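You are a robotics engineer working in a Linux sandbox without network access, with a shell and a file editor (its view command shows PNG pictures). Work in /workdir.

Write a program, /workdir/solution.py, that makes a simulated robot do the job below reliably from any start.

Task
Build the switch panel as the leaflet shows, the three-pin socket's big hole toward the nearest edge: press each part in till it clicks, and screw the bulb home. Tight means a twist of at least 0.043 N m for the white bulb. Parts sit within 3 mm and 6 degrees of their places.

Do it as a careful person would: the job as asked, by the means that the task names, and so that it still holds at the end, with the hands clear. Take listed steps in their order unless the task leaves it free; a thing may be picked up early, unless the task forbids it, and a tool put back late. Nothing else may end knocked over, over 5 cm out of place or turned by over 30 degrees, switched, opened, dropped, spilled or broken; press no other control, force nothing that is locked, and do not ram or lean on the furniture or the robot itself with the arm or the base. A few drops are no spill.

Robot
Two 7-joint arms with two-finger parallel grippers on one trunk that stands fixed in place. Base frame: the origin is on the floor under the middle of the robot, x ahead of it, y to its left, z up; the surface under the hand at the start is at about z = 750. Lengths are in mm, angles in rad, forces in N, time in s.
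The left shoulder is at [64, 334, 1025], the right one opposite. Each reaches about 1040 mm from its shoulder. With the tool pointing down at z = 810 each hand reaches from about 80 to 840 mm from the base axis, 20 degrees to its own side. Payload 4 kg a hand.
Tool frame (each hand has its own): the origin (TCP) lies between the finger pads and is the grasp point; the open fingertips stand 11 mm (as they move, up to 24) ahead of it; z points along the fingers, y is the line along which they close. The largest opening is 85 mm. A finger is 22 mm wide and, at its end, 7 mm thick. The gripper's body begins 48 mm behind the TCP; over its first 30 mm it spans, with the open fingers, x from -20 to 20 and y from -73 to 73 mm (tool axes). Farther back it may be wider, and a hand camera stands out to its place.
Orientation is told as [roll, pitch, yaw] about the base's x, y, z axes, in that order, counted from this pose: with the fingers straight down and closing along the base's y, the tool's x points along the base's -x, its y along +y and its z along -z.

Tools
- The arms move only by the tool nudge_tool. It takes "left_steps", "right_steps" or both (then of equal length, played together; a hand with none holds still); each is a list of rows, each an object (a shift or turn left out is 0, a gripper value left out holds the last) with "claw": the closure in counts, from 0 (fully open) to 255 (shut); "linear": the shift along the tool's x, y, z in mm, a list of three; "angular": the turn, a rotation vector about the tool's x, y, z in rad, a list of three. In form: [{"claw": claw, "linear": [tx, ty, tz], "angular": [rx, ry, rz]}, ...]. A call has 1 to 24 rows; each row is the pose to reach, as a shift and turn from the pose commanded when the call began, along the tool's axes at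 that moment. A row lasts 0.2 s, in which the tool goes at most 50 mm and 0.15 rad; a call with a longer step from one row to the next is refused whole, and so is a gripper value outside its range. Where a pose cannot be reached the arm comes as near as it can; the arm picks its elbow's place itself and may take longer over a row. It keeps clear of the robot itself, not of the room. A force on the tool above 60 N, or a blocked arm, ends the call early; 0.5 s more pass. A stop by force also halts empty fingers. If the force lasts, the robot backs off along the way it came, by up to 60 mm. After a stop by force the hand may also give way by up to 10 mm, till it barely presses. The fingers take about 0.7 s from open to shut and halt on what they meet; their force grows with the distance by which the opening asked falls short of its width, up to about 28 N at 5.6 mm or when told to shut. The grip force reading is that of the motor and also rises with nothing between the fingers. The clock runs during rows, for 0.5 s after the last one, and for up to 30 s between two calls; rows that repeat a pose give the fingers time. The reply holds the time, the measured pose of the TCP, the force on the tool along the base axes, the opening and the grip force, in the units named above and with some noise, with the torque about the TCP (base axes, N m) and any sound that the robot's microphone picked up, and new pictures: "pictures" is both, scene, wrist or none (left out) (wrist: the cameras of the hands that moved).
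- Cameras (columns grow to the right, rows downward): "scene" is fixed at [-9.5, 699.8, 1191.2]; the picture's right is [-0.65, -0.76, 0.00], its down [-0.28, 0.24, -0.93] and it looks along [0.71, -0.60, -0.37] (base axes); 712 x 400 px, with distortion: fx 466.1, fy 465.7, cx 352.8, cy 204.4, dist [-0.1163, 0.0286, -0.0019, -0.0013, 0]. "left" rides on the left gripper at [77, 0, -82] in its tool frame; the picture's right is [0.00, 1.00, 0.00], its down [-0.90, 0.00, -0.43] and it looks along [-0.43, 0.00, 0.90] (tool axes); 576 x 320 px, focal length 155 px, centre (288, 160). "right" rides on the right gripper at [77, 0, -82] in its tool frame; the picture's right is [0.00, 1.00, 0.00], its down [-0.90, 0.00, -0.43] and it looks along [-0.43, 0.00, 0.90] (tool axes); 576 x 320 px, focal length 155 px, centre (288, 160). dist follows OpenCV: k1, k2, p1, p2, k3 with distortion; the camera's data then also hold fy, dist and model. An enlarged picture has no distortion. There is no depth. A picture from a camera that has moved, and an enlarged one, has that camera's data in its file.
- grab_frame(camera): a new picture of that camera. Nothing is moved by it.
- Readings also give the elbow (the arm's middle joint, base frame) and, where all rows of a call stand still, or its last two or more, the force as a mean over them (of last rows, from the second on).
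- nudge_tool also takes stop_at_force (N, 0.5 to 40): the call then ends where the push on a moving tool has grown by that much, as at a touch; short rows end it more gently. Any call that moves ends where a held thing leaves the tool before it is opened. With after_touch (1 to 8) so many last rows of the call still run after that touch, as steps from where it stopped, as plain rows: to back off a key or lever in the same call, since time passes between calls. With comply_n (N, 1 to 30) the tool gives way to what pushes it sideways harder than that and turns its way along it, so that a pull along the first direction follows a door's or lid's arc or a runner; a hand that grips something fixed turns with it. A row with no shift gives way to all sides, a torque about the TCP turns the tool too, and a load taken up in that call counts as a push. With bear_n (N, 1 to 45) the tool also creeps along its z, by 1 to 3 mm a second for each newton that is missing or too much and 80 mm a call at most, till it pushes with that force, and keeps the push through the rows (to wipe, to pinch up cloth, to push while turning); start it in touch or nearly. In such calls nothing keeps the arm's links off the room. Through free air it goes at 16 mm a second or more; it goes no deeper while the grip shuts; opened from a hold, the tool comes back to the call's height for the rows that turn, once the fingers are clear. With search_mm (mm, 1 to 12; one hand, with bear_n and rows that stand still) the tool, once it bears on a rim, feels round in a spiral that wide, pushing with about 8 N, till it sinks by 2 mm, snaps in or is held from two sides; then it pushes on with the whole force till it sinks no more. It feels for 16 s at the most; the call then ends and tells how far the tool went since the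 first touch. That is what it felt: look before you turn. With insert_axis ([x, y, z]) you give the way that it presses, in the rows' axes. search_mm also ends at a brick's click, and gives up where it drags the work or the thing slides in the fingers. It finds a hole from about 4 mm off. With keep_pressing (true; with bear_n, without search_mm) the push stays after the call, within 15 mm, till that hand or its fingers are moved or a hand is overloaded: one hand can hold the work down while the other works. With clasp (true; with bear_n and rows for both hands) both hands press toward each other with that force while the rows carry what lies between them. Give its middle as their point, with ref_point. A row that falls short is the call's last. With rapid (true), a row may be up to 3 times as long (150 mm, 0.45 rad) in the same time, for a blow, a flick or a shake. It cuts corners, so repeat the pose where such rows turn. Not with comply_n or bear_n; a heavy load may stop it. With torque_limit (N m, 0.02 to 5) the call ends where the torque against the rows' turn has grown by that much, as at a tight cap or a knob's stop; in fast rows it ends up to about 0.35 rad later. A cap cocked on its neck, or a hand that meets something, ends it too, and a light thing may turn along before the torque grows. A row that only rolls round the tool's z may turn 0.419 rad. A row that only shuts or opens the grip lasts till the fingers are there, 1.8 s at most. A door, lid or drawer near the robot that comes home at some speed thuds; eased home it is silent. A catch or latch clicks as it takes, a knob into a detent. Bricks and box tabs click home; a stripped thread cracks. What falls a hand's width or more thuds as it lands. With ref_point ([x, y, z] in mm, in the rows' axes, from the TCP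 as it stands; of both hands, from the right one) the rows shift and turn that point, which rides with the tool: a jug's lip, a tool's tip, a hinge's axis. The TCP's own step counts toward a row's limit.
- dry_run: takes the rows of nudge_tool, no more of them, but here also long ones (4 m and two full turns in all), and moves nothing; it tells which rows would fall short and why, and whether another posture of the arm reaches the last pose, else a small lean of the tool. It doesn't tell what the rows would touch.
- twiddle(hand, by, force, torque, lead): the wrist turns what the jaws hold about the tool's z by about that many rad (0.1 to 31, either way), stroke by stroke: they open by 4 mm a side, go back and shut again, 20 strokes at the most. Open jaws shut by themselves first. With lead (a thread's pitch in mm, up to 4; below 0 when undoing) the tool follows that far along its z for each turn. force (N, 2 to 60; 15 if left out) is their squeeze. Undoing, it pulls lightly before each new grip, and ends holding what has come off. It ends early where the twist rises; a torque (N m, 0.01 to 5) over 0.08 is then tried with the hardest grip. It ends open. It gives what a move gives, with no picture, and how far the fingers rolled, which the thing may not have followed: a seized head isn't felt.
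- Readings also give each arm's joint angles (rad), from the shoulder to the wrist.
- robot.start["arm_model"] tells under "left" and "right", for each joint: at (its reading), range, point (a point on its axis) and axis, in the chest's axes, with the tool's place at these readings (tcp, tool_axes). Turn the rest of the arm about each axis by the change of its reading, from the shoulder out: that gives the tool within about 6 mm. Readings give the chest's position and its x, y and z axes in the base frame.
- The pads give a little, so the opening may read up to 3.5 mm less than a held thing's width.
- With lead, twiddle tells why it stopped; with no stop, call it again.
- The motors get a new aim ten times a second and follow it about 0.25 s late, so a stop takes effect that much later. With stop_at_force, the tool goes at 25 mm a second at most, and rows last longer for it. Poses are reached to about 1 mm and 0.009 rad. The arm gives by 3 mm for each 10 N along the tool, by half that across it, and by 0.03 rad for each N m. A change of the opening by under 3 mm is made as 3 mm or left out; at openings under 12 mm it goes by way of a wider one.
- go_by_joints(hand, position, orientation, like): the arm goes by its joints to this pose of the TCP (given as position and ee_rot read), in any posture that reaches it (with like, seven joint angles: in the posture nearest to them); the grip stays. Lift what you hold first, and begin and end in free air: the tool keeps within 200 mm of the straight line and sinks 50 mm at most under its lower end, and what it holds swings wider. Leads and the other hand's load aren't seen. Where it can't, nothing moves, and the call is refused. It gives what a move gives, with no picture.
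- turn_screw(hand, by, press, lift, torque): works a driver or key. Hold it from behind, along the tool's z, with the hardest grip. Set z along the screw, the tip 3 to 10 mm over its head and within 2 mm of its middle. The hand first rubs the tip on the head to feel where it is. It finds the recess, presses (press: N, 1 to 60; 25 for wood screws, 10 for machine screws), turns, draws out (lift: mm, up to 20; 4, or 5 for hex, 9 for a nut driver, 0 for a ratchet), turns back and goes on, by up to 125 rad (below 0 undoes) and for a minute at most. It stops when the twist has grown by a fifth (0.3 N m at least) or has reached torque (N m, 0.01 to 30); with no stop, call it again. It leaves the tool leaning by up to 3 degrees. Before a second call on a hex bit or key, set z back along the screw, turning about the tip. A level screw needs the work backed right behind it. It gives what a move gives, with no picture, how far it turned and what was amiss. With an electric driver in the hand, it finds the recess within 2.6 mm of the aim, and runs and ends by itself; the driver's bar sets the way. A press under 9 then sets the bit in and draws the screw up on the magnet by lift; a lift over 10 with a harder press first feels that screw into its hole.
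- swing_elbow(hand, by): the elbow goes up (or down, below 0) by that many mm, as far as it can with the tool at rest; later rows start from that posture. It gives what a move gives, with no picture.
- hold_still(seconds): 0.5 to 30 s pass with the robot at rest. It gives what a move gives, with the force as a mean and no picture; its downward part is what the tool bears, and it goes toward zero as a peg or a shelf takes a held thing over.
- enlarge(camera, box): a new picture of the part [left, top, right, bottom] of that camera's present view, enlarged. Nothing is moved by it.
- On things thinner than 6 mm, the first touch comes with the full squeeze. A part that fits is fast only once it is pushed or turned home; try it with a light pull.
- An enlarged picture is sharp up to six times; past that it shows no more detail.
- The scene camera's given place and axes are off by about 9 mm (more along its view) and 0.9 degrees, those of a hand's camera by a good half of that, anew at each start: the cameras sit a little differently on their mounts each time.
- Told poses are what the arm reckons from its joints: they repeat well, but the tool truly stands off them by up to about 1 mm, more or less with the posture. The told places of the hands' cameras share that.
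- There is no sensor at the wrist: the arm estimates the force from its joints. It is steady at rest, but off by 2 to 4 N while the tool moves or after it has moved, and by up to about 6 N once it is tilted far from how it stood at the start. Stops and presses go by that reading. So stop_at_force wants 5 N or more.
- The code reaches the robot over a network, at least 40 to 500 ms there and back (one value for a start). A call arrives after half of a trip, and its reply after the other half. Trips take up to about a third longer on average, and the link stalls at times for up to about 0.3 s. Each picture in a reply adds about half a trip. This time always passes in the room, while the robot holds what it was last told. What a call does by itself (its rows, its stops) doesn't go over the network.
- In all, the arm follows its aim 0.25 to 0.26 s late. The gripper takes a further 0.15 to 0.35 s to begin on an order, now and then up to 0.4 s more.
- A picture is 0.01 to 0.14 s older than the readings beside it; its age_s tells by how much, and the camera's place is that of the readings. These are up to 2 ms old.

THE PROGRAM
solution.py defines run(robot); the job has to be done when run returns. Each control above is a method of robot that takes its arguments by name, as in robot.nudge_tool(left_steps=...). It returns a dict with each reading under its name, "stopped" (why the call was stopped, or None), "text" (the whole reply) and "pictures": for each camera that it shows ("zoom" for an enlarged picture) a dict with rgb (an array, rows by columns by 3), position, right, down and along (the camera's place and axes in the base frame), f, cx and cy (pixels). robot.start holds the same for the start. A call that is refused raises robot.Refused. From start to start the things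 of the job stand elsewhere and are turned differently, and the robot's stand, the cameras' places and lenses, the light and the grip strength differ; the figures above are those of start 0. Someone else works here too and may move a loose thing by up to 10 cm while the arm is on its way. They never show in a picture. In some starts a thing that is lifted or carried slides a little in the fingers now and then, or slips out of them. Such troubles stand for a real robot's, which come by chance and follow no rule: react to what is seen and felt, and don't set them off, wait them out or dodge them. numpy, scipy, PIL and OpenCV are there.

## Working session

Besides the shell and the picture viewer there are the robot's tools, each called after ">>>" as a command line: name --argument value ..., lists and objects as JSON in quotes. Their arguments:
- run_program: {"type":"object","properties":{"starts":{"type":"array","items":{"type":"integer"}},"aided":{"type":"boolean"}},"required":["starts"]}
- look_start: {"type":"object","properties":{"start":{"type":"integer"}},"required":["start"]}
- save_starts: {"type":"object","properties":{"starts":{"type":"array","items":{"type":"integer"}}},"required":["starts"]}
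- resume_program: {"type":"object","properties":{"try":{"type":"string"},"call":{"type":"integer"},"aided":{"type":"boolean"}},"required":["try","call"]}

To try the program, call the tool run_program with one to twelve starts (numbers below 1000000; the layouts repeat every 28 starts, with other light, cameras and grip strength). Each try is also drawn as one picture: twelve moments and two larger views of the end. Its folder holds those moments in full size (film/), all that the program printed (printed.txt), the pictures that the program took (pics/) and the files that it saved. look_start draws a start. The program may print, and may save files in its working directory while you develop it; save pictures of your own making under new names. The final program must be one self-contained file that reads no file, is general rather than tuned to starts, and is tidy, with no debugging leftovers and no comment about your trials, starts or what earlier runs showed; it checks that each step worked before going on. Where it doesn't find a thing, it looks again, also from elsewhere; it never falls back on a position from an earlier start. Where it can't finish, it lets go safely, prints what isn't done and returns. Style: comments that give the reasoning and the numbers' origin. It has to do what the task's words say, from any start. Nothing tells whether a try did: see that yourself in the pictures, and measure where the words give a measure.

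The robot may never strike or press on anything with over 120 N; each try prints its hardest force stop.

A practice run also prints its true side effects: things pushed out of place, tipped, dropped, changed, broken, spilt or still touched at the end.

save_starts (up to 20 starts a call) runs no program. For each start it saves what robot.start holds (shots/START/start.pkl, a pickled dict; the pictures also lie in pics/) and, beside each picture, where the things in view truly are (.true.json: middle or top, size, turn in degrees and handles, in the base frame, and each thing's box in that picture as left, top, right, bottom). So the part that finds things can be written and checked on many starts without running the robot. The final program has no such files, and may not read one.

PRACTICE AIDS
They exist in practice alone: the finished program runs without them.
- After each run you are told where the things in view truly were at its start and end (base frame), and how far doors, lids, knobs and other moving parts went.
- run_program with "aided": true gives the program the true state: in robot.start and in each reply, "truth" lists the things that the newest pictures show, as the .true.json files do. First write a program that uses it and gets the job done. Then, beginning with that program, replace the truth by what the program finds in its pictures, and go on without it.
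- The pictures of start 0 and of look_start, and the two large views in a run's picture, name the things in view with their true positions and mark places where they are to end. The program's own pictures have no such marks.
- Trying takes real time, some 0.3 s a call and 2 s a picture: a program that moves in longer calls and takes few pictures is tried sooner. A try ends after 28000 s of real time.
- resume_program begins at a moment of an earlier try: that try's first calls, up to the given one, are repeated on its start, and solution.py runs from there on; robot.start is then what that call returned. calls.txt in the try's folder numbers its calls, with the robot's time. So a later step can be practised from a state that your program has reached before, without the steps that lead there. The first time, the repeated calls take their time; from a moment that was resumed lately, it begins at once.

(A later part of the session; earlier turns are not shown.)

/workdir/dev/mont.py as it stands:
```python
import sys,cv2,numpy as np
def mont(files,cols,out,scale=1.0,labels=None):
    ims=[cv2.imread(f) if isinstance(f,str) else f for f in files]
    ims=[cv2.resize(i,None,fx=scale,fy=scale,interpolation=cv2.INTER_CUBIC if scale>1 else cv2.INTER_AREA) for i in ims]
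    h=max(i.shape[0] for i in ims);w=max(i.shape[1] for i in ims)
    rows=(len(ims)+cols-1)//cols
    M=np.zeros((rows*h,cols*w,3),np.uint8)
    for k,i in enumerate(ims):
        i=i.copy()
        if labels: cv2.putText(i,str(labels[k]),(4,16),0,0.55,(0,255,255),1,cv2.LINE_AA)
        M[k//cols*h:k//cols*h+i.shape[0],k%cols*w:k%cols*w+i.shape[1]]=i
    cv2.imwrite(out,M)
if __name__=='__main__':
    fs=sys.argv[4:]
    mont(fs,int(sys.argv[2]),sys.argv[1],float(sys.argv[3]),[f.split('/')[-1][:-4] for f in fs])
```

View /workdir/view/a.png

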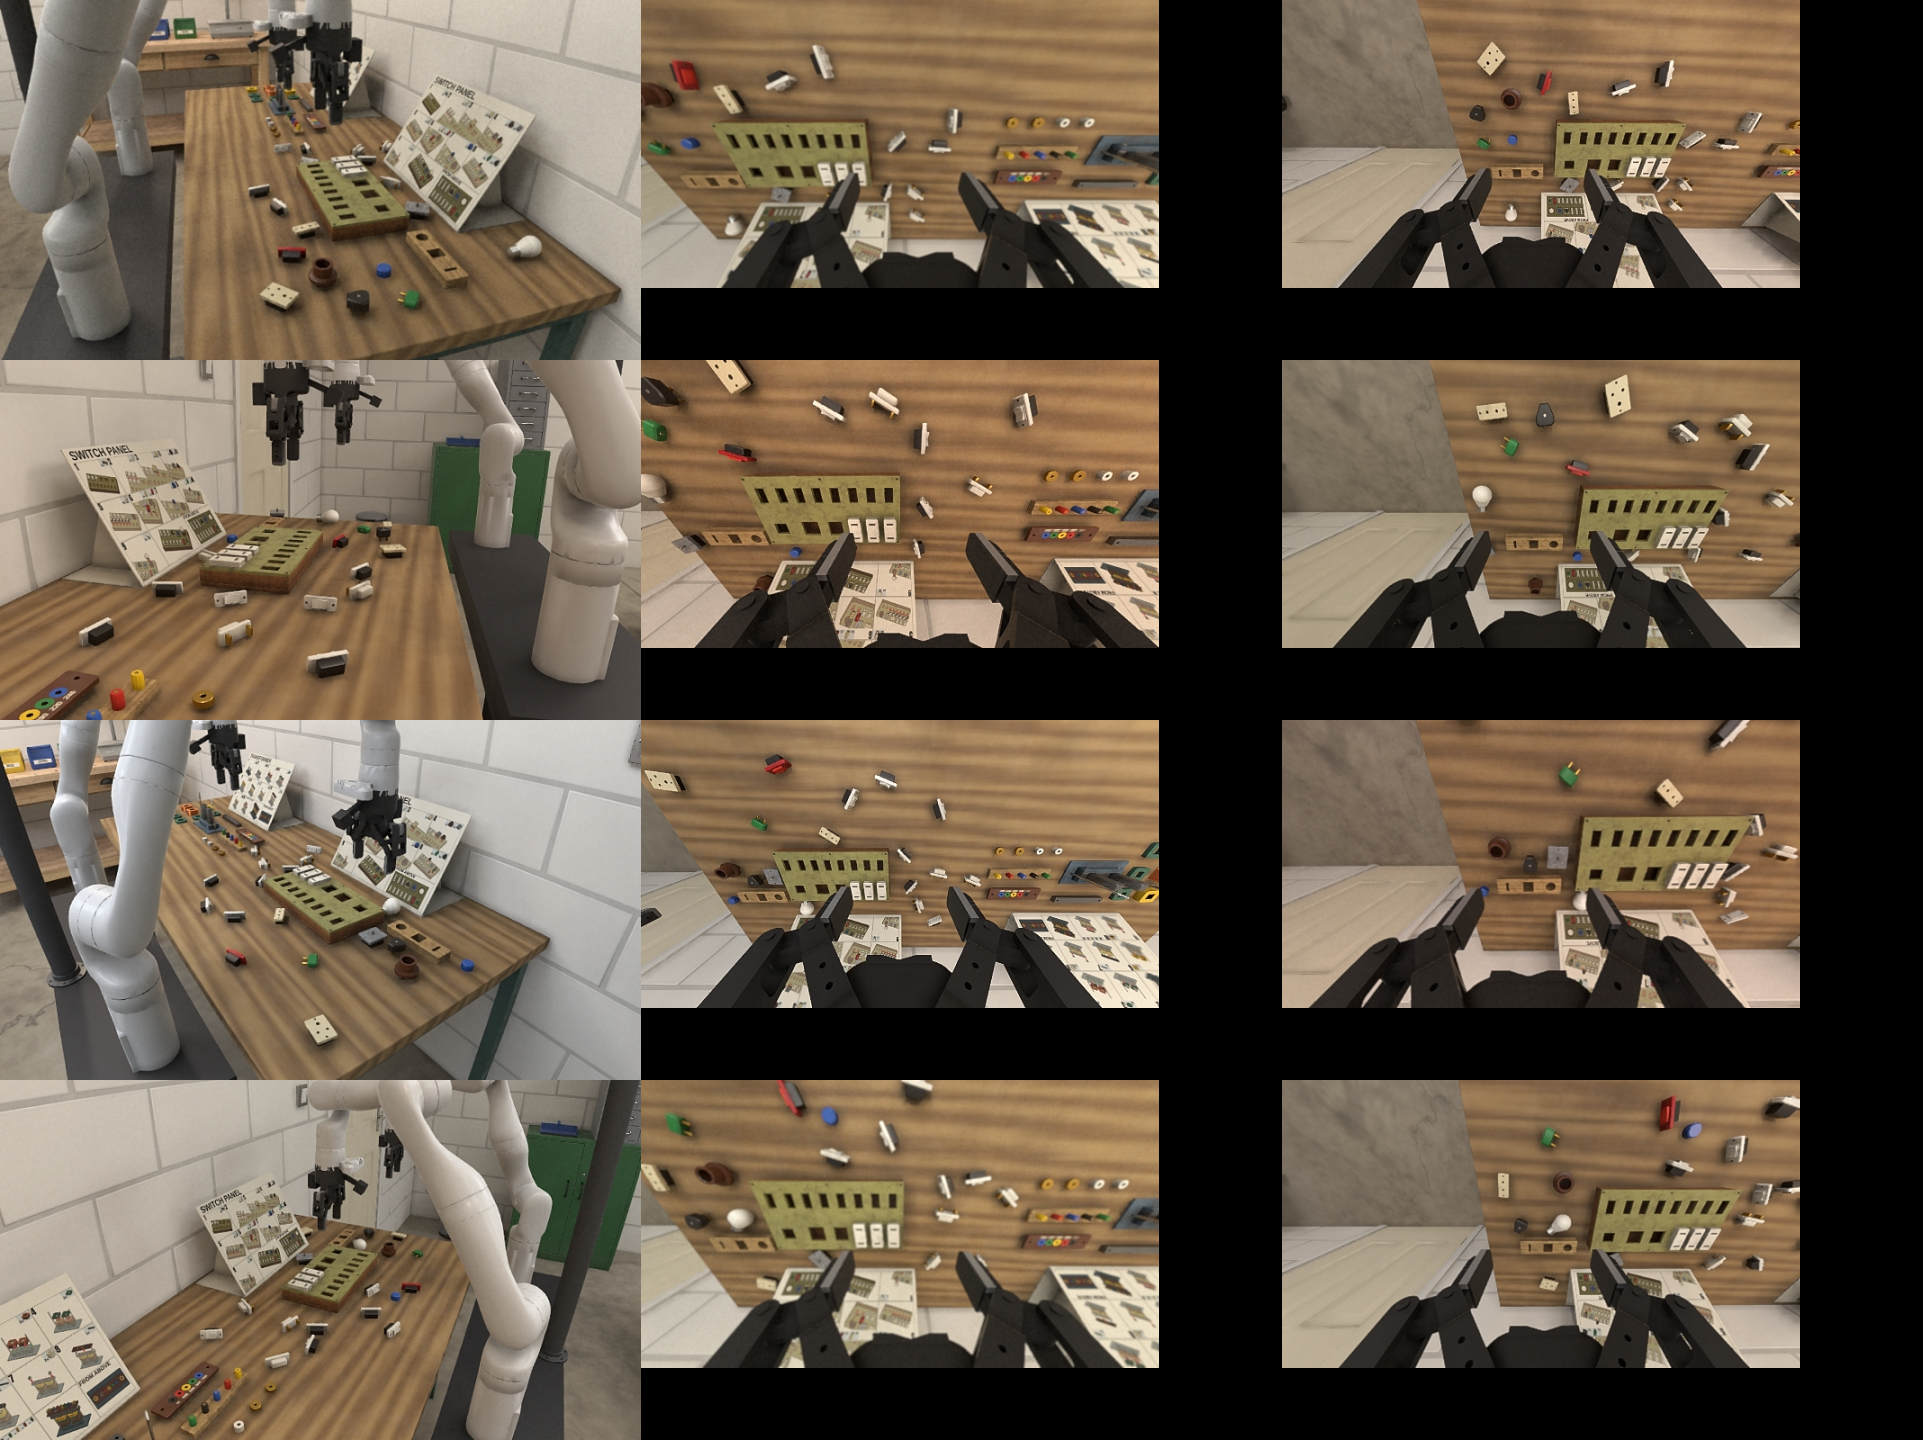

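```bash
cd /workdir; cat > dev/base.py <<'E'
import numpy as np, cv2, pickle
from scipy.spatial.transform import Rotation as Rot
R0=np.diag([-1.,1,-1])
def rpy2R(r): return Rot.from_euler('xyz',r).as_matrix()@R0
def R2rpy(R): return Rot.from_matrix(R@R0).as_euler('xyz')
class Bot:
    def __init__(s,robot):
        s.r=robot; s.last=robot.start
        s.cmd={h:(np.array(s.last[h+'_position']),rpy2R(s.last[h+'_ee_rot'])) for h in('left','right')}
    def pose(s,h): return np.array(s.last[h+'_position']),rpy2R(s.last[h+'_ee_rot'])
    def move(s,h,p,R,claw=None,step=45,astep=0.14,hold=0,**kw):
        p=np.array(p,float)
        while True:
            p0,Ra=s.cmd[h]
            d=Ra.T@(p-p0); w=Rot.from_matrix(Ra.T@R).as_rotvec()
            n=max(1,int(np.ceil(max(np.linalg.norm(d)/step,np.linalg.norm(w)/astep))))
            m=min(n,24-hold)
            rows=[dict(linear=(d*(i+1)/n).tolist(),angular=(w*(i+1)/n).tolist()) for i in range(m)]
            if m==n: rows+= [dict(rows[-1]) for _ in range(hold)]
            if claw is not None:
                for r in rows: r['claw']=claw
            s.last=s.r.nudge_tool(**{h+'_steps':rows},**kw)
            s.cmd[h]=(p0+Ra@d*m/n,Ra@Rot.from_rotvec(w*m/n).as_matrix())
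            if s.last['stopped']:
                s.cmd[h]=s.pose(h); return s.last
            if m==n: return s.last
def proj(pic,P):
    d=np.asarray(P,float)-pic['position']
    z=d@pic['along']
    return np.stack([pic['cx']+pic['f']*(d@pic['right'])/z,pic['cy']+pic['f']*(d@pic['down'])/z],-1)
E
cat dev/base.py > solution.py; cat >> solution.py <<'E'
def run(robot):
    b=Bot(robot)
    print(robot.start['truth'])
    r=robot.enlarge(camera='scene',box=[190,80,380,230]); print(r['text'])
    print({k:v for k,v in r['pictures']['zoom'].items() if k!='rgb'}, r['pictures']['zoom']['rgb'].shape)
    r=b.move('right',[690,-20,1060],rpy2R([0,-0.6,0]),pictures='both'); print(r['text'])
    for box in ([160,0,416,160],[200,20,376,120],[200,100,376,200],[144,60,432,220]):
        r=robot.enlarge(camera='right',box=box); print(r['text'])
        print({k:v for k,v in r['pictures']['zoom'].items() if k!='rgb'}, r['pictures']['zoom']['rgb'].shape)
E
```

```text
(no output)
```

>>> run_program --starts '[0]' --aided true

```text
start 0: the program ran to its end; ended at 3 s after 6 calls; force stops 0; side effects: none; picture: runs/003_start0/film.png
truly, at the start (base frame, mm): switch panel box middle [698.0, 60.0, 777.0], turned -90.0 degrees; white switch middle [458.0, 104.0, 762.0], turned -46.0 degrees; white switch middle [719.0, 396.0, 762.0], turned -73.0 degrees; white switch middle [634.0, 473.0, 762.0], turned -135.0 degrees; white switch middle [877.0, 332.0, 762.0], turned -20.0 degrees; white switch middle [430.0, 363.0, 762.0], turned 84.0 degrees; white switch middle [652.0, 318.0, 762.0], turned 116.0 degrees; porcelain fuse middle [840.0, 46.0, 762.0], turned -67.0 degrees; porcelain fuse middle [767.0, 307.0, 762.0], turned 42.0 degrees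; porcelain fuse middle [869.0, 458.0, 762.0], turned -20.0 degrees; red indicator middle [401.0, -237.0, 762.0], turned -31.0 degrees; two-pin socket middle [606.0, -321.0, 762.0], turned 104.0 degrees; three-pin socket middle [672.0, -197.0, 762.0], turned 169.0 degrees; fan regulator middle [540.0, 73.0, 767.0], turned -48.0 degrees; batten holder middle [599.0, -168.0, 772.0], turned 82.0 degrees; blue knob middle [873.0, -225.0, 758.0], turned -101.0 degrees
truly, at the end (base frame, mm): switch panel box middle [698.0, 60.0, 777.0], turned -90.0 degrees; white switch middle [458.0, 104.0, 762.0], turned -46.0 degrees; white switch middle [719.0, 396.0, 762.0], turned -73.0 degrees; white switch middle [634.0, 473.0, 762.0], turned -135.0 degrees; white switch middle [877.0, 332.0, 762.0], turned -20.0 degrees; white switch middle [430.0, 363.0, 762.0], turned 84.0 degrees; white switch middle [652.0, 318.0, 762.0], turned 116.0 degrees; porcelain fuse middle [840.0, 46.0, 762.0], turned -67.0 degrees; porcelain fuse middle [767.0, 307.0, 762.0], turned 42.0 degrees; porcelain fuse middle [869.0, 458.0, 762.0], turned -20.0 degrees; red indicator middle [401.0, -237.0, 762.0], turned -31.0 degrees; two-pin socket middle [606.0, -321.0, 762.0], turned 104.0 degrees; three-pin socket middle [672.0, -197.0, 762.0], turned 169.0 degrees; fan regulator middle [540.0, 73.0, 767.0], turned -48.0 degrees; batten holder middle [599.0, -168.0, 772.0], turned 82.0 degrees; blue knob middle [873.0, -225.0, 758.0], turned -101.0 degrees
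batten holder', 'centre': [599.0, -168.0, 772.0], 'size': [54.0, 54.0, 44.0], 'yaw': 82.0, 'tilt': 0, 'foot_top_z': [750.0, 794.0]}, {'name': 'blue knob', 'centre': [873.0, -225.0, 758.0], 'size': [28.0, 28.0, 17.0], 'yaw': -101.0, 'tilt': 0, 'foot_top_z': [750.0, 767.0]}]
2.60 times; it has an f, cx and cy of its own
{'position': array([  -9.5,  699.8, 1191.2]), 'right': array([-0.6473, -0.7622,  0.    ]), 'down': array([-0.2817,  0.2393, -0.9292]), 'along': array([ 0.7082, -0.6015, -0.3696]), 'f': 1211.4, 'cx': 536.0, 'cy': 329.8, 'age_s': 0.103} (398, 712, 3)
time: 2.2
left_position: [490.4, 338.8, 1082.3]
left_ee_rot: [0.0, 0.0, 0.0]
left_force: [0.4, 0.0, -0.2]
left_moment: [0.04, 0.11, -0.04]
left_grip_width: 85.2
left_grip_force: 0.1
left_joint angles: [0.726, 0.426, 1.161, 1.429, -0.389, 1.534, -2.728]
left_elbow: [200.2, 218.0, 1404.9]
right_position: [689.9, -18.9, 1059.8]
right_ee_rot: [-0.003, -0.595, 0.002]
right_force: [0.3, -0.7, -0.5]
right_moment: [0.03, 0.29, -0.21]
right_grip_width: 85.2
right_grip_force: 0.1
right_joint angles: [0.344, 0.672, -0.522, 1.107, 0.805, 1.059, 2.171]
right_elbow: [306.0, -248.0, 1355.9]
right joints allow a turn about the tool's z of: [6.109, -1.047]
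chest position: [0.1, -0.1, 1024.8]
chest axes: [[1.0, 0.0001, 0.0], [-0.0001, 1.0, 0.0], [0.0, 0.0, 1.0]]
2.00 times; it has an f, cx and cy of its own
{'position': array([ 580.8,  -18.3, 1083.7]), 'right': array([ 4.0e-04,  1.0e+00, -3.2e-03]), 'down': array([0.5064, 0.0026, 0.8622]), 'along': array([ 0.8622, -0.002 , -0.5064]), 'f': 310.9, 'cx': 288.0, 'cy': 320.0, 'age_s': 0.091} (320, 576, 3)
3.20 times; it has an f, cx and cy of its own
{'position': array([ 580.6,  -18.6, 1083.8]), 'right': array([ 7.0e-04,  1.0e+00, -2.7e-03]), 'down': array([0.5059, 0.002 , 0.8626]), 'along': array([ 0.8626, -0.0021, -0.5059]), 'f': 497.4, 'cx': 288.0, 'cy': 448.0, 'age_s': 0.091} (320, 576, 3)
3.20 times; it has an f, cx and cy of its own
{'position': array([ 580.7,  -18.7, 1083.8]), 'right': array([ 7.0e-04,  1.0e+00, -2.7e-03]), 'down': array([0.5059, 0.0019, 0.8626]), 'along': array([ 0.8626, -0.0021, -0.5059]), 'f': 497.4, 'cx': 288.0, 'cy': 192.0, 'age_s': 0.101} (320, 576, 3)
2.00 times; it has an f, cx and cy of its own
{'position': array([ 580.7,  -18.7, 1083.8]), 'right': array([ 7.0e-04,  1.0e+00, -2.6e-03]), 'down': array([0.5058, 0.0019, 0.8626]), 'along': array([ 0.8626, -0.002 , -0.5058]), 'f': 310.9, 'cx': 288.0, 'cy': 200.0, 'age_s': 0.091} (320, 576, 3)
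```

```bash
cd /workdir; ls -R runs/003_start0; cat runs/003_start0/calls.txt; python3 dev/mont.py view/a.png 3 1.1 runs/003_start0/pics/00[1-9]*.png
```

```text
runs/003_start0:
calls.txt
film
film.png
pics
printed.txt
solution.py

runs/003_start0/film:
00_0s.png
01_0s.png
02_0s.png
03_2s.png
04_2s.png
05_2s.png
06_2s.png
07_2s.png
08_2s.png
09_3s.png
10_3s.png
11_3s.png

runs/003_start0/pics:
000_left.json
000_left.png
000_right.json
000_right.png
000_scene.json
000_scene.png
001_zoom.json
001_zoom.png
002_right.json
002_right.png
002_scene.json
002_scene.png
003_zoom.json
003_zoom.png
004_zoom.json
004_zoom.png
005_zoom.json
005_zoom.png
006_zoom.json
006_zoom.png
1 0.1 s enlarge
2 2.2 s nudge_tool
3 2.4 s enlarge
4 2.5 s enlarge
5 2.6 s enlarge
6 2.6 s enlarge
```

View /workdir/view/a.png

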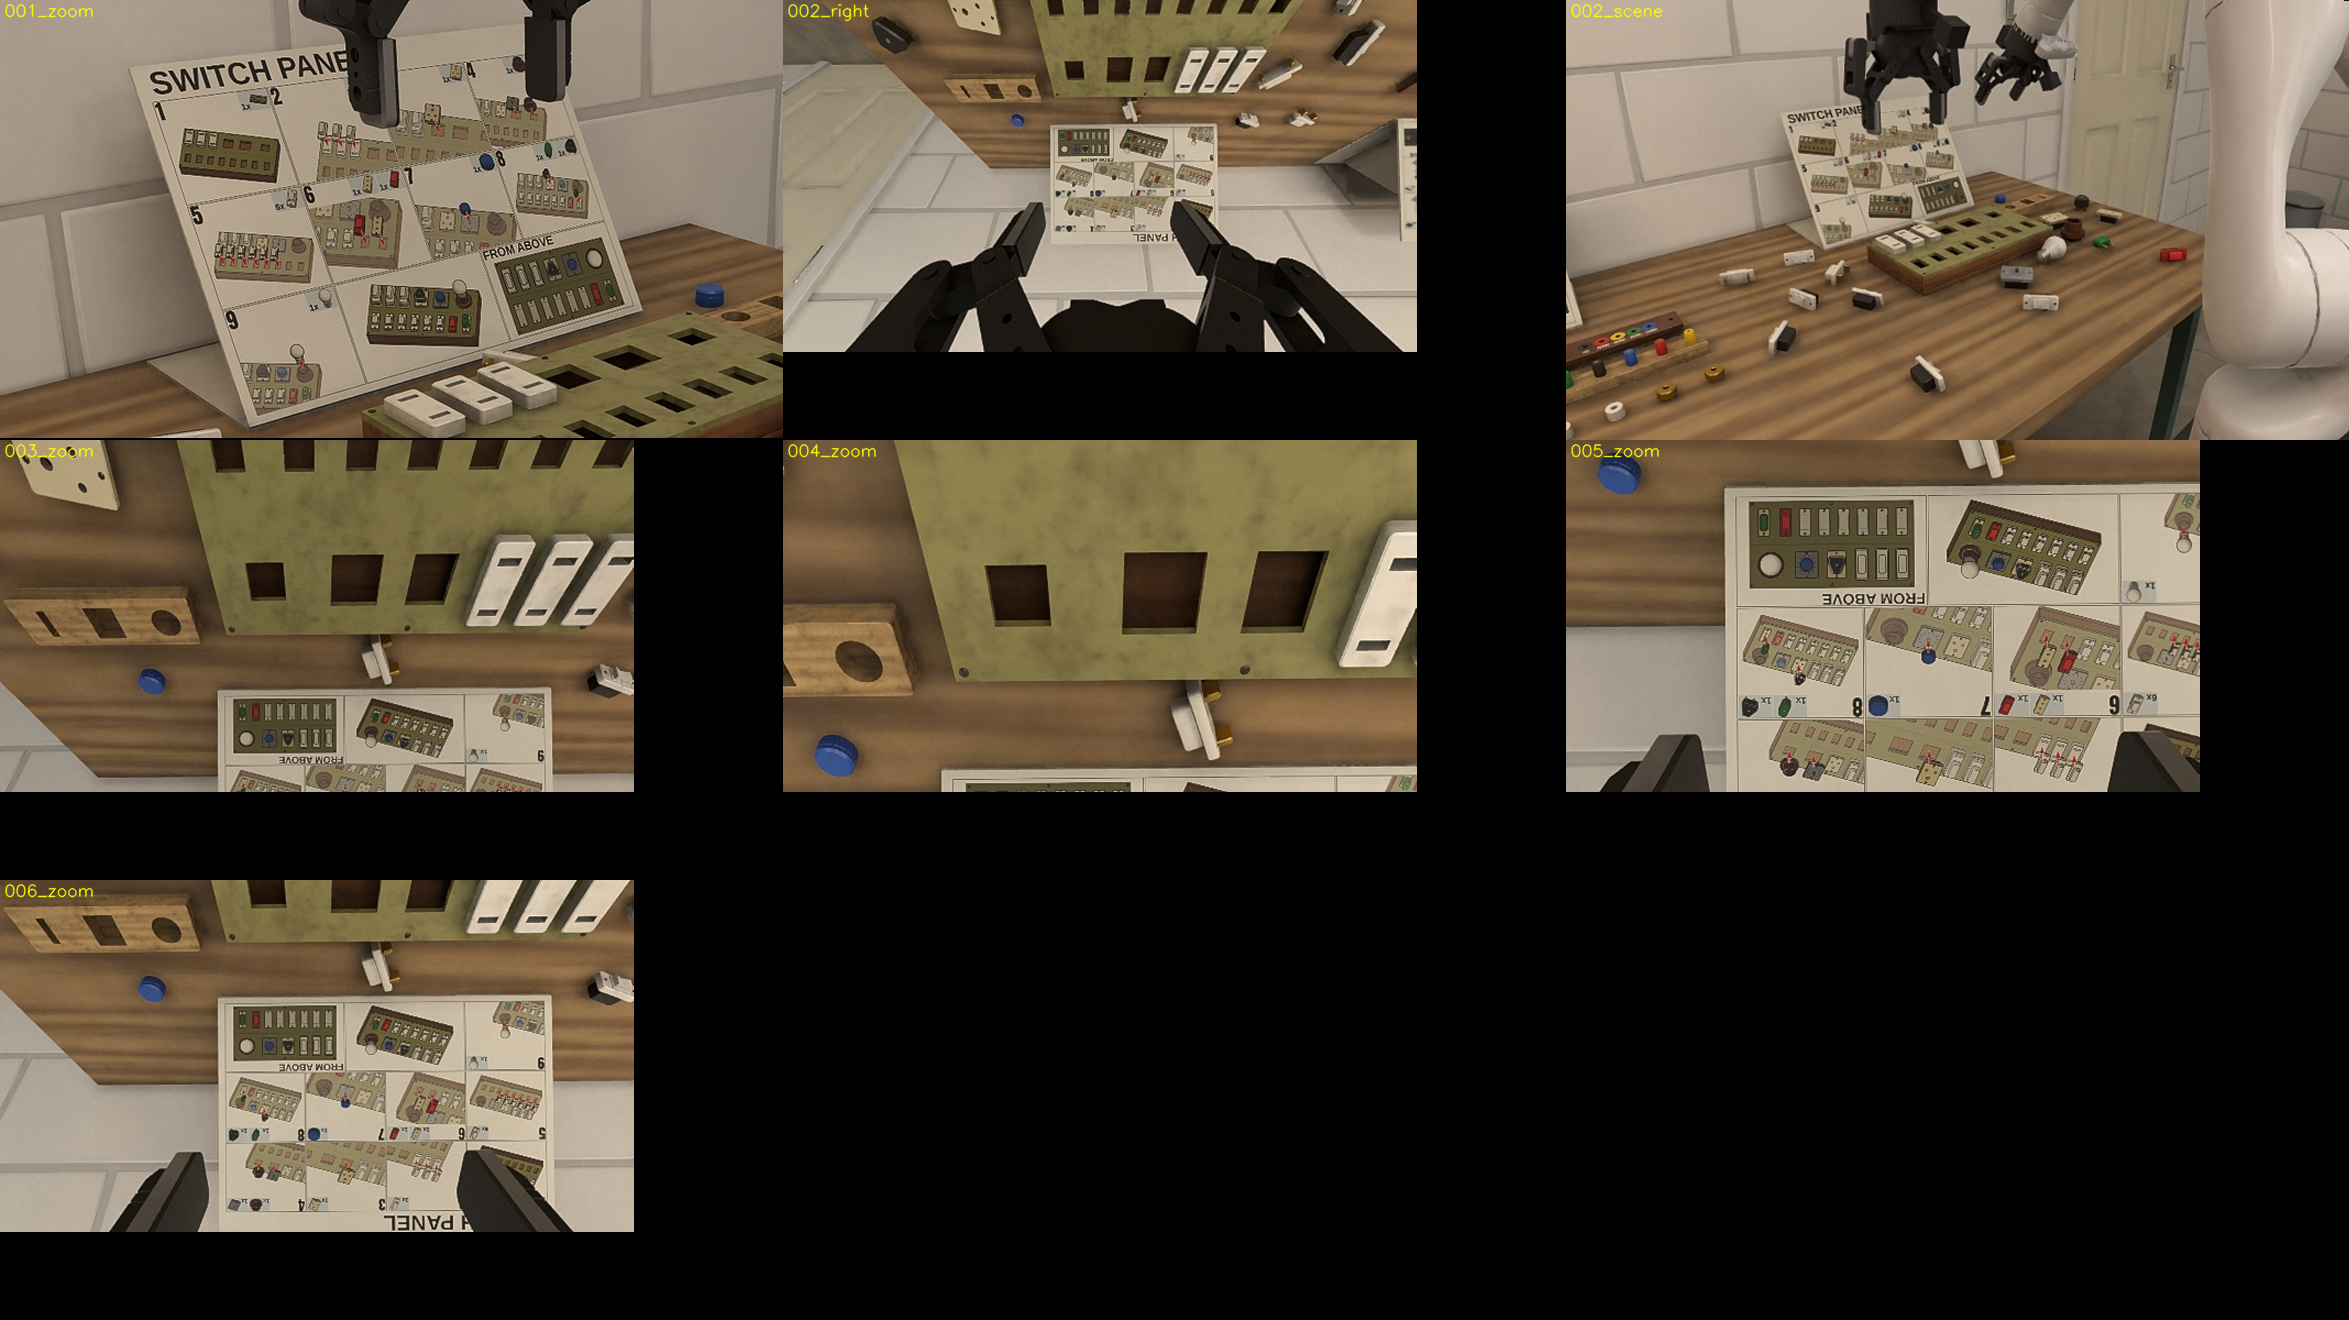

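View /workdir/runs/003_start0/film.png

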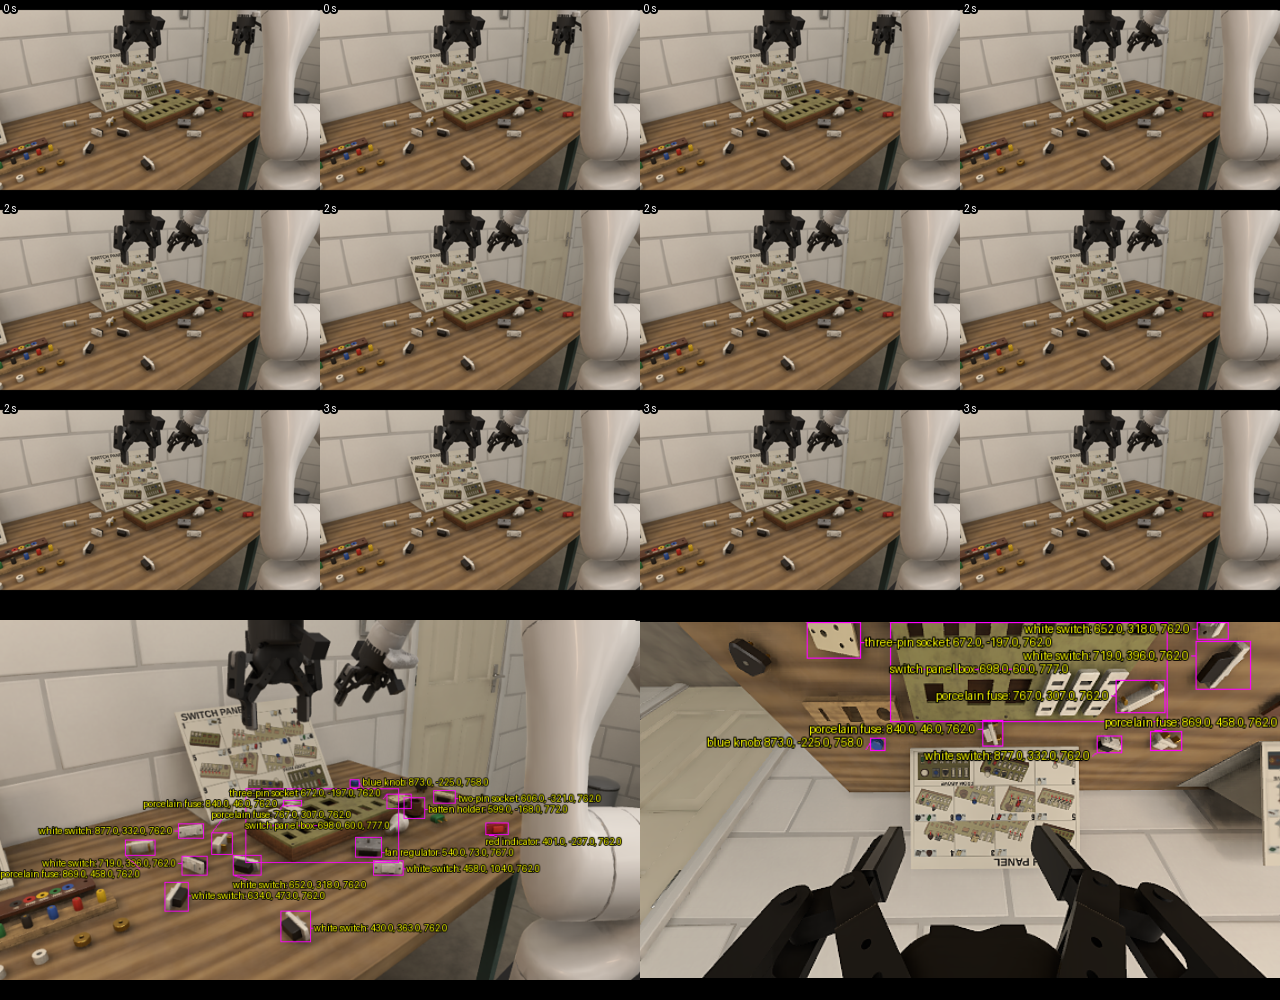

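```bash
cd /workdir; cat >> dev/base.py <<'E'
def zoom(b,h,P,z):
    p,R=b.pose(h)
    pic=dict(position=p+R@[77,0,-82],right=R@[0,1,0],down=R@[-0.9029,0,-0.4299],along=R@[-0.4299,0,0.9029],f=155.4,cx=288,cy=160)
    u,v=proj(pic,P); w,hh=288/z,160/z
    u=np.clip(u,w,576-w); v=np.clip(v,hh,320-hh)
    r=b.r.enlarge(camera=h,box=[int(round(x)) for x in(u-w,v-hh,u+w,v+hh)])
    b.last=b.last
    return r['pictures']['zoom']
def camaim(P,dist,yaw,pitch):
    """tool pose with camera axis through P"""
    R=rpy2R([0,pitch,yaw]); al=R@[-0.4299,0,0.9029]
    c=np.array(P,float)-al*dist
    return c-R@[77,0,-82],R
E
cat dev/base.py > solution.py; cat >> solution.py <<'E'
def run(robot):
    b=Bot(robot)
    r=b.move('right',[730,-20,1060],rpy2R([0,-0.6,0]),pictures='wrist',hold=3)
    pic=r['pictures']['right']
    for v in (120,160,200,240):
      for u in (250,335,420):
        r=robot.enlarge(camera='right',box=[u-48,v-27,u+48,v+27])
E
```

```text
(no output)
```

>>> run_program --starts '[0]'

```text
start 0: the program ran to its end; ended at 4 s after 13 calls; force stops 0; side effects: none; picture: runs/004_start0/film.png
truly, at the start (base frame, mm): switch panel box middle [698.0, 60.0, 777.0], turned -90.0 degrees; white switch middle [458.0, 104.0, 762.0], turned -46.0 degrees; white switch middle [719.0, 396.0, 762.0], turned -73.0 degrees; white switch middle [634.0, 473.0, 762.0], turned -135.0 degrees; white switch middle [877.0, 332.0, 762.0], turned -20.0 degrees; white switch middle [430.0, 363.0, 762.0], turned 84.0 degrees; white switch middle [652.0, 318.0, 762.0], turned 116.0 degrees; porcelain fuse middle [840.0, 46.0, 762.0], turned -67.0 degrees; porcelain fuse middle [767.0, 307.0, 762.0], turned 42.0 degrees; porcelain fuse middle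 [869.0, 458.0, 762.0], turned -20.0 degrees; red indicator middle [401.0, -237.0, 762.0], turned -31.0 degrees; two-pin socket middle [606.0, -321.0, 762.0], turned 104.0 degrees; three-pin socket middle [672.0, -197.0, 762.0], turned 169.0 degrees; fan regulator middle [540.0, 73.0, 767.0], turned -48.0 degrees; batten holder middle [599.0, -168.0, 772.0], turned 82.0 degrees; blue knob middle [873.0, -225.0, 758.0], turned -101.0 degrees
truly, at the end (base frame, mm): switch panel box middle [698.0, 60.0, 777.0], turned -90.0 degrees; white switch middle [458.0, 104.0, 762.0], turned -46.0 degrees; white switch middle [719.0, 396.0, 762.0], turned -73.0 degrees; white switch middle [634.0, 473.0, 762.0], turned -135.0 degrees; white switch middle [877.0, 332.0, 762.0], turned -20.0 degrees; white switch middle [430.0, 363.0, 762.0], turned 84.0 degrees; white switch middle [652.0, 318.0, 762.0], turned 116.0 degrees; porcelain fuse middle [840.0, 46.0, 762.0], turned -67.0 degrees; porcelain fuse middle [767.0, 307.0, 762.0], turned 42.0 degrees; porcelain fuse middle [869.0, 458.0, 762.0], turned -20.0 degrees; red indicator middle [401.0, -237.0, 762.0], turned -31.0 degrees; two-pin socket middle [606.0, -321.0, 762.0], turned 104.0 degrees; three-pin socket middle [672.0, -197.0, 762.0], turned 169.0 degrees; fan regulator middle [540.0, 73.0, 767.0], turned -48.0 degrees; batten holder middle [599.0, -168.0, 772.0], turned 82.0 degrees; blue knob middle [873.0, -225.0, 758.0], turned -101.0 degrees
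```

```bash
cd /workdir; python3 dev/mont.py view/a.png 3 1 runs/004_start0/pics/*zoom.png; python3 -c "
import cv2
cv2.imwrite('view/a.png',cv2.imread('view/a.png')[::-1,::-1])"
```

```text
(no output)
```

View /workdir/view/a.png

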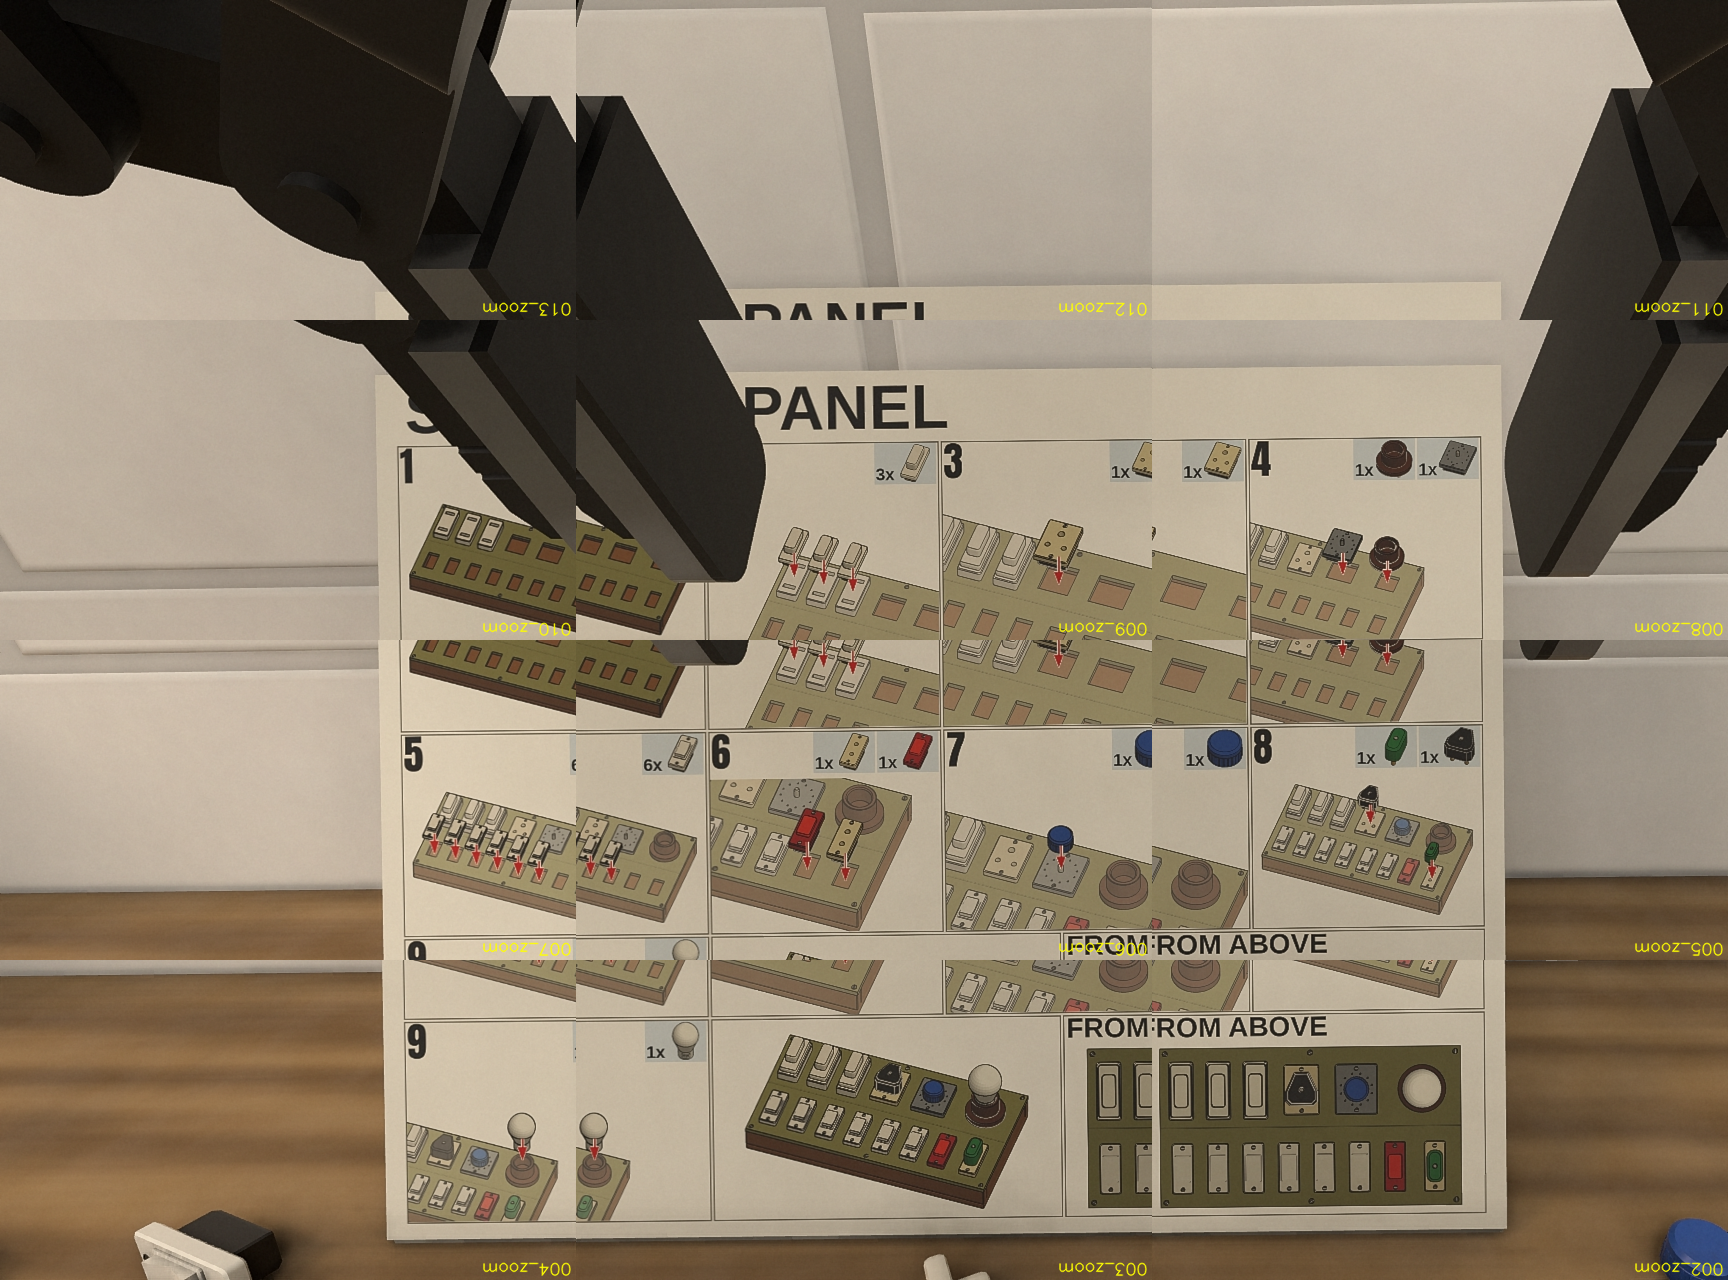

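```bash
cd /workdir; cat dev/base.py > solution.py; cat >> solution.py <<'E'
def run(robot):
    b=Bot(robot)
    log=[]
    def shot(h,name,P,dist,yaw,pitch,z):
        p,R=camaim(P,dist,yaw,pitch)
        r=b.move(h,p,R,hold=3)
        pic=zoom(b,h,P,z)
        log.append((name,h,b.pose(h),pic))
        print(len(log),name,np.round(p),r['stopped'],np.round(b.pose(h)[0]-p,1))
    R=[('panel',[698,60,790],300,1.4),('reg',[540,73,767],200,5),('bulb',[570,-55,770],230,4),('green',[520,-170,760],220,5),('holder',[599,-168,772],220,5),('s3',[672,-197,762],200,5),('s2',[606,-321,762],200,5),('black',[720,-345,762],200,5),('rack',[770,-220,762],220,3),('red',[401,-237,762],200,5)]
    for name,P,d,z in R:
        shot('right',name,P,d,0,0.444,z)
        shot('right',name,P,d+30,0,-0.45,z)
        shot('right',name,P,d+30,1.2,-0.45,z)
    b.move('right',[450,-300,1050],rpy2R([0,0,0]))
    for name,P,d,z in [('sw',[430,363,762],200,5),('fuse',[767,307,762],200,5)]:
        shot('left',name,P,d,0,0.444,z)
        shot('left',name,P,d+30,0,-0.45,z)
        shot('left',name,P,d+30,-1.2,-0.45,z)
    pickle.dump(log,open('log.pkl','wb'))
E
```

```text
(no output)
```

>>> run_program --starts '[0]' --aided true

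```text
start 0: the program ran to its end; ended at 103 s after 74 calls; force stops 1, the hardest at 60 N; side effects: none; picture: runs/005_start0/film.png
truly, at the start (base frame, mm): switch panel box middle [698.0, 60.0, 777.0], turned -90.0 degrees; white switch middle [458.0, 104.0, 762.0], turned -46.0 degrees; white switch middle [719.0, 396.0, 762.0], turned -73.0 degrees; white switch middle [634.0, 473.0, 762.0], turned -135.0 degrees; white switch middle [877.0, 332.0, 762.0], turned -20.0 degrees; white switch middle [430.0, 363.0, 762.0], turned 84.0 degrees; white switch middle [652.0, 318.0, 762.0], turned 116.0 degrees; porcelain fuse middle [840.0, 46.0, 762.0], turned -67.0 degrees; porcelain fuse middle [767.0, 307.0, 762.0], turned 42.0 degrees; porcelain fuse middle [869.0, 458.0, 762.0], turned -20.0 degrees; red indicator middle [401.0, -237.0, 762.0], turned -31.0 degrees; two-pin socket middle [606.0, -321.0, 762.0], turned 104.0 degrees; three-pin socket middle [672.0, -197.0, 762.0], turned 169.0 degrees; fan regulator middle [540.0, 73.0, 767.0], turned -48.0 degrees; batten holder middle [599.0, -168.0, 772.0], turned 82.0 degrees; blue knob middle [873.0, -225.0, 758.0], turned -101.0 degrees
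truly, at the end (base frame, mm): switch panel box middle [698.0, 60.0, 777.0], turned -90.0 degrees; white switch middle [458.0, 104.0, 762.0], turned -46.0 degrees; white switch middle [719.0, 396.0, 762.0], turned -73.0 degrees; white switch middle [634.0, 473.0, 762.0], turned -135.0 degrees; white switch middle [877.0, 332.0, 762.0], turned -20.0 degrees; white switch middle [430.0, 363.0, 762.0], turned 84.0 degrees; white switch middle [652.0, 318.0, 762.0], turned 116.0 degrees; porcelain fuse middle [840.0, 46.0, 762.0], turned -67.0 degrees; porcelain fuse middle [767.0, 307.0, 762.0], turned 42.0 degrees; porcelain fuse middle [869.0, 458.0, 762.0], turned -20.0 degrees; red indicator middle [401.0, -237.0, 762.0], turned -31.0 degrees; two-pin socket middle [606.0, -321.0, 762.0], turned 104.0 degrees; three-pin socket middle [672.0, -197.0, 762.0], turned 169.0 degrees; fan regulator middle [540.0, 73.0, 767.0], turned -48.0 degrees; batten holder middle [599.0, -168.0, 772.0], turned 82.0 degrees; blue knob middle [873.0, -225.0, 758.0], turned -101.0 degrees
1 panel [732.  60. 983.] None [-142.7 -101.2   39. ]
2 panel [546.  60. 956.] None [-132.5 -101.9    0.3]
3 panel [643. -82. 956.] None [-134.1 -102.    20.2]
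4 reg [574.  73. 860.] None [-112.8 -101.2    8.2]
5 reg [466.  73. 871.] None [-111.8 -102.   -14.9]
6 reg [513.   4. 871.] None [-113.  -101.7   -4.8]
7 bulb [604. -55. 893.] None [-120.4 -102.    13.7]
8 bulb [472. -55. 892.] None [-104.2 -101.4  -11.4]
9 bulb [ 535. -146.  892.] None [-158.1  -22.   -10.4]
10 green [ 554. -170.  873.] None [-185.4  -27.5  -11. ]
11 green [ 430. -170.  876.] None [-124.4   79.7  -19.3]
12 green [ 487. -254.  876.] None [-209.9  102.6  -23.1]
13 holder [ 633. -168.  885.] None [-254.2 -116.4   -9.4]
14 holder [ 509. -168.  888.] None [-145.8    6.7  -11.7]
15 holder [ 566. -252.  888.] None [-260.7   39.6  -18.5]
16 s3 [ 706. -197.  855.] None [-398.3  -20.1   14.3]
17 s3 [ 598. -197.  866.] None [-292.3  -15.3   -1.2]
18 s3 [ 645. -266.  866.] None [-339.9   53.8   -0. ]
19 s2 [ 640. -321.  855.] None [-348.1  114.1    6.3]
20 s2 [ 532. -321.  866.] None [-283.   187.6  -69.1]
21 s2 [ 579. -390.  866.] None [-330.5  256.9  -68.9]
22 black [ 754. -345.  855.] None [-538.6  126.   -42.2]
23 black [ 646. -345.  866.] None [-413.1  161.2  -82.6]
24 black [ 693. -414.  866.] None [-460.8  230.6  -82.4]
25 rack [ 804. -220.  875.] None [-590.1  -37.2  -67.1]
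26 rack [ 680. -220.  878.] stopped in row 8 (right hand): the force on the tool passed its limit at 60 N (the readings are from after the stop); the commanded pose is now the measured one [-390.7   27.9 -101.7]
27 rack [ 737. -304.  878.] stopped in row 6 (right hand): the arm was blocked; the commanded pose is now the measured one [-432.1   98.5  -79.1]
28 red [ 435. -237.  855.] None [-0.6  0.3  0.5]
29 red [ 327. -237.  866.] None [17.   1.2 -1. ]
30 red [ 374. -306.  866.] None [16.   1.  -8.1]
31 sw [464. 363. 855.] None [ 0.1 -0.6  0.1]
32 sw [356. 363. 866.] None [14.6 -0.4 -0.8]
33 sw [403. 432. 866.] None [14.7  0.2 -6.8]
34 fuse [801. 307. 855.] None [-111.8   38.   -36.8]
35 fuse [693. 307. 866.] None [-105.8   75.   -52.9]
36 fuse [740. 376. 866.] None [-86.1  55.  -57. ]
```

```bash
cd /workdir; cat > dev/k.py <<'E'
import pickle,numpy as np
np.set_printoptions(precision=3,suppress=True,linewidth=150)
from scipy.spatial.transform import Rotation as Rot
for s in (0,1,5):
  st=pickle.load(open(f'shots/{s}/start.pkl','rb'))
  for h in('left','right'):
    m=st['arm_model'][h]
    P=np.array(m['point']);A=np.array(m['axis']);A/=np.linalg.norm(A,axis=1)[:,None]
    tcp=np.array(m['tcp']);T=np.array(m['tool_axes']).T
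    for j in range(7):
        R=Rot.from_rotvec(-A[j]*m['at'][j]).as_matrix()
        P[j+1:]=(P[j+1:]-P[j])@R.T+P[j];A[j+1:]=A[j+1:]@R.T;tcp=R@(tcp-P[j])+P[j];T=R@T
    print(s,h);
    if s==0: print(np.c_[P,A])
    print(tcp,T.ravel())
E
python3 dev/k.py; python3 - <<'E'
import sys;sys.path.insert(0,'/workdir/dev')
from mont import mont
import cv2
mont([cv2.imread(f'/workdir/shots/{s}/pics/000_right.png')[0:280,100:500] for s in range(5,28) if s not in (5,9,13)],5,'/workdir/view/a.png',1.0,[s for s in range(5,28) if s not in (5,9,13)])
E
```

```text
0 left
[[  60.     330.    -128.4      0.       0.      -1.   ]
 [  60.04   335.381   -0.       0.       1.       0.   ]
 [  60.027  341.707  210.342   -0.      -0.       1.   ]
 [  60.034  335.433  420.774    0.       1.       0.   ]
 [  60.054  329.006  629.188    0.       0.       1.   ]
 [  60.071  328.899  735.159    0.       1.      -0.   ]
 [  60.131  328.67   902.659   -0.      -0.       1.   ]]
[  60.172  328.598 1044.659] [-1.  0. -0. -0. -1. -0. -0. -0.  1.]
0 right
[[  60.    -330.    -128.4      0.       0.       1.   ]
 [  60.044 -335.323    0.      -0.       1.       0.   ]
 [  60.019 -341.703  210.332    0.       0.      -1.   ]
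 [  59.926 -335.359  420.743    0.       1.       0.   ]
 [  59.907 -329.011  629.221   -0.       0.      -1.   ]
 [  59.877 -328.792  735.156   -0.       1.       0.   ]
 [  59.884 -328.594  902.657    0.       0.      -1.   ]]
[  59.953 -328.511 1044.659] [-1. -0. -0.  0. -1. -0. -0. -0.  1.]
1 left
[  60.1    328.667 1044.595] [-1. -0. -0.  0. -1.  0. -0.  0.  1.]
1 right
[  60.176 -328.585 1044.593] [-1. -0.  0.  0. -1.  0.  0.  0.  1.]
5 left
[  60.211  328.662 1044.666] [-1. -0.  0.  0. -1. -0.  0. -0.  1.]
5 right
[  60.043 -328.658 1044.629] [-1.  0.  0. -0. -1. -0.  0. -0.  1.]
```

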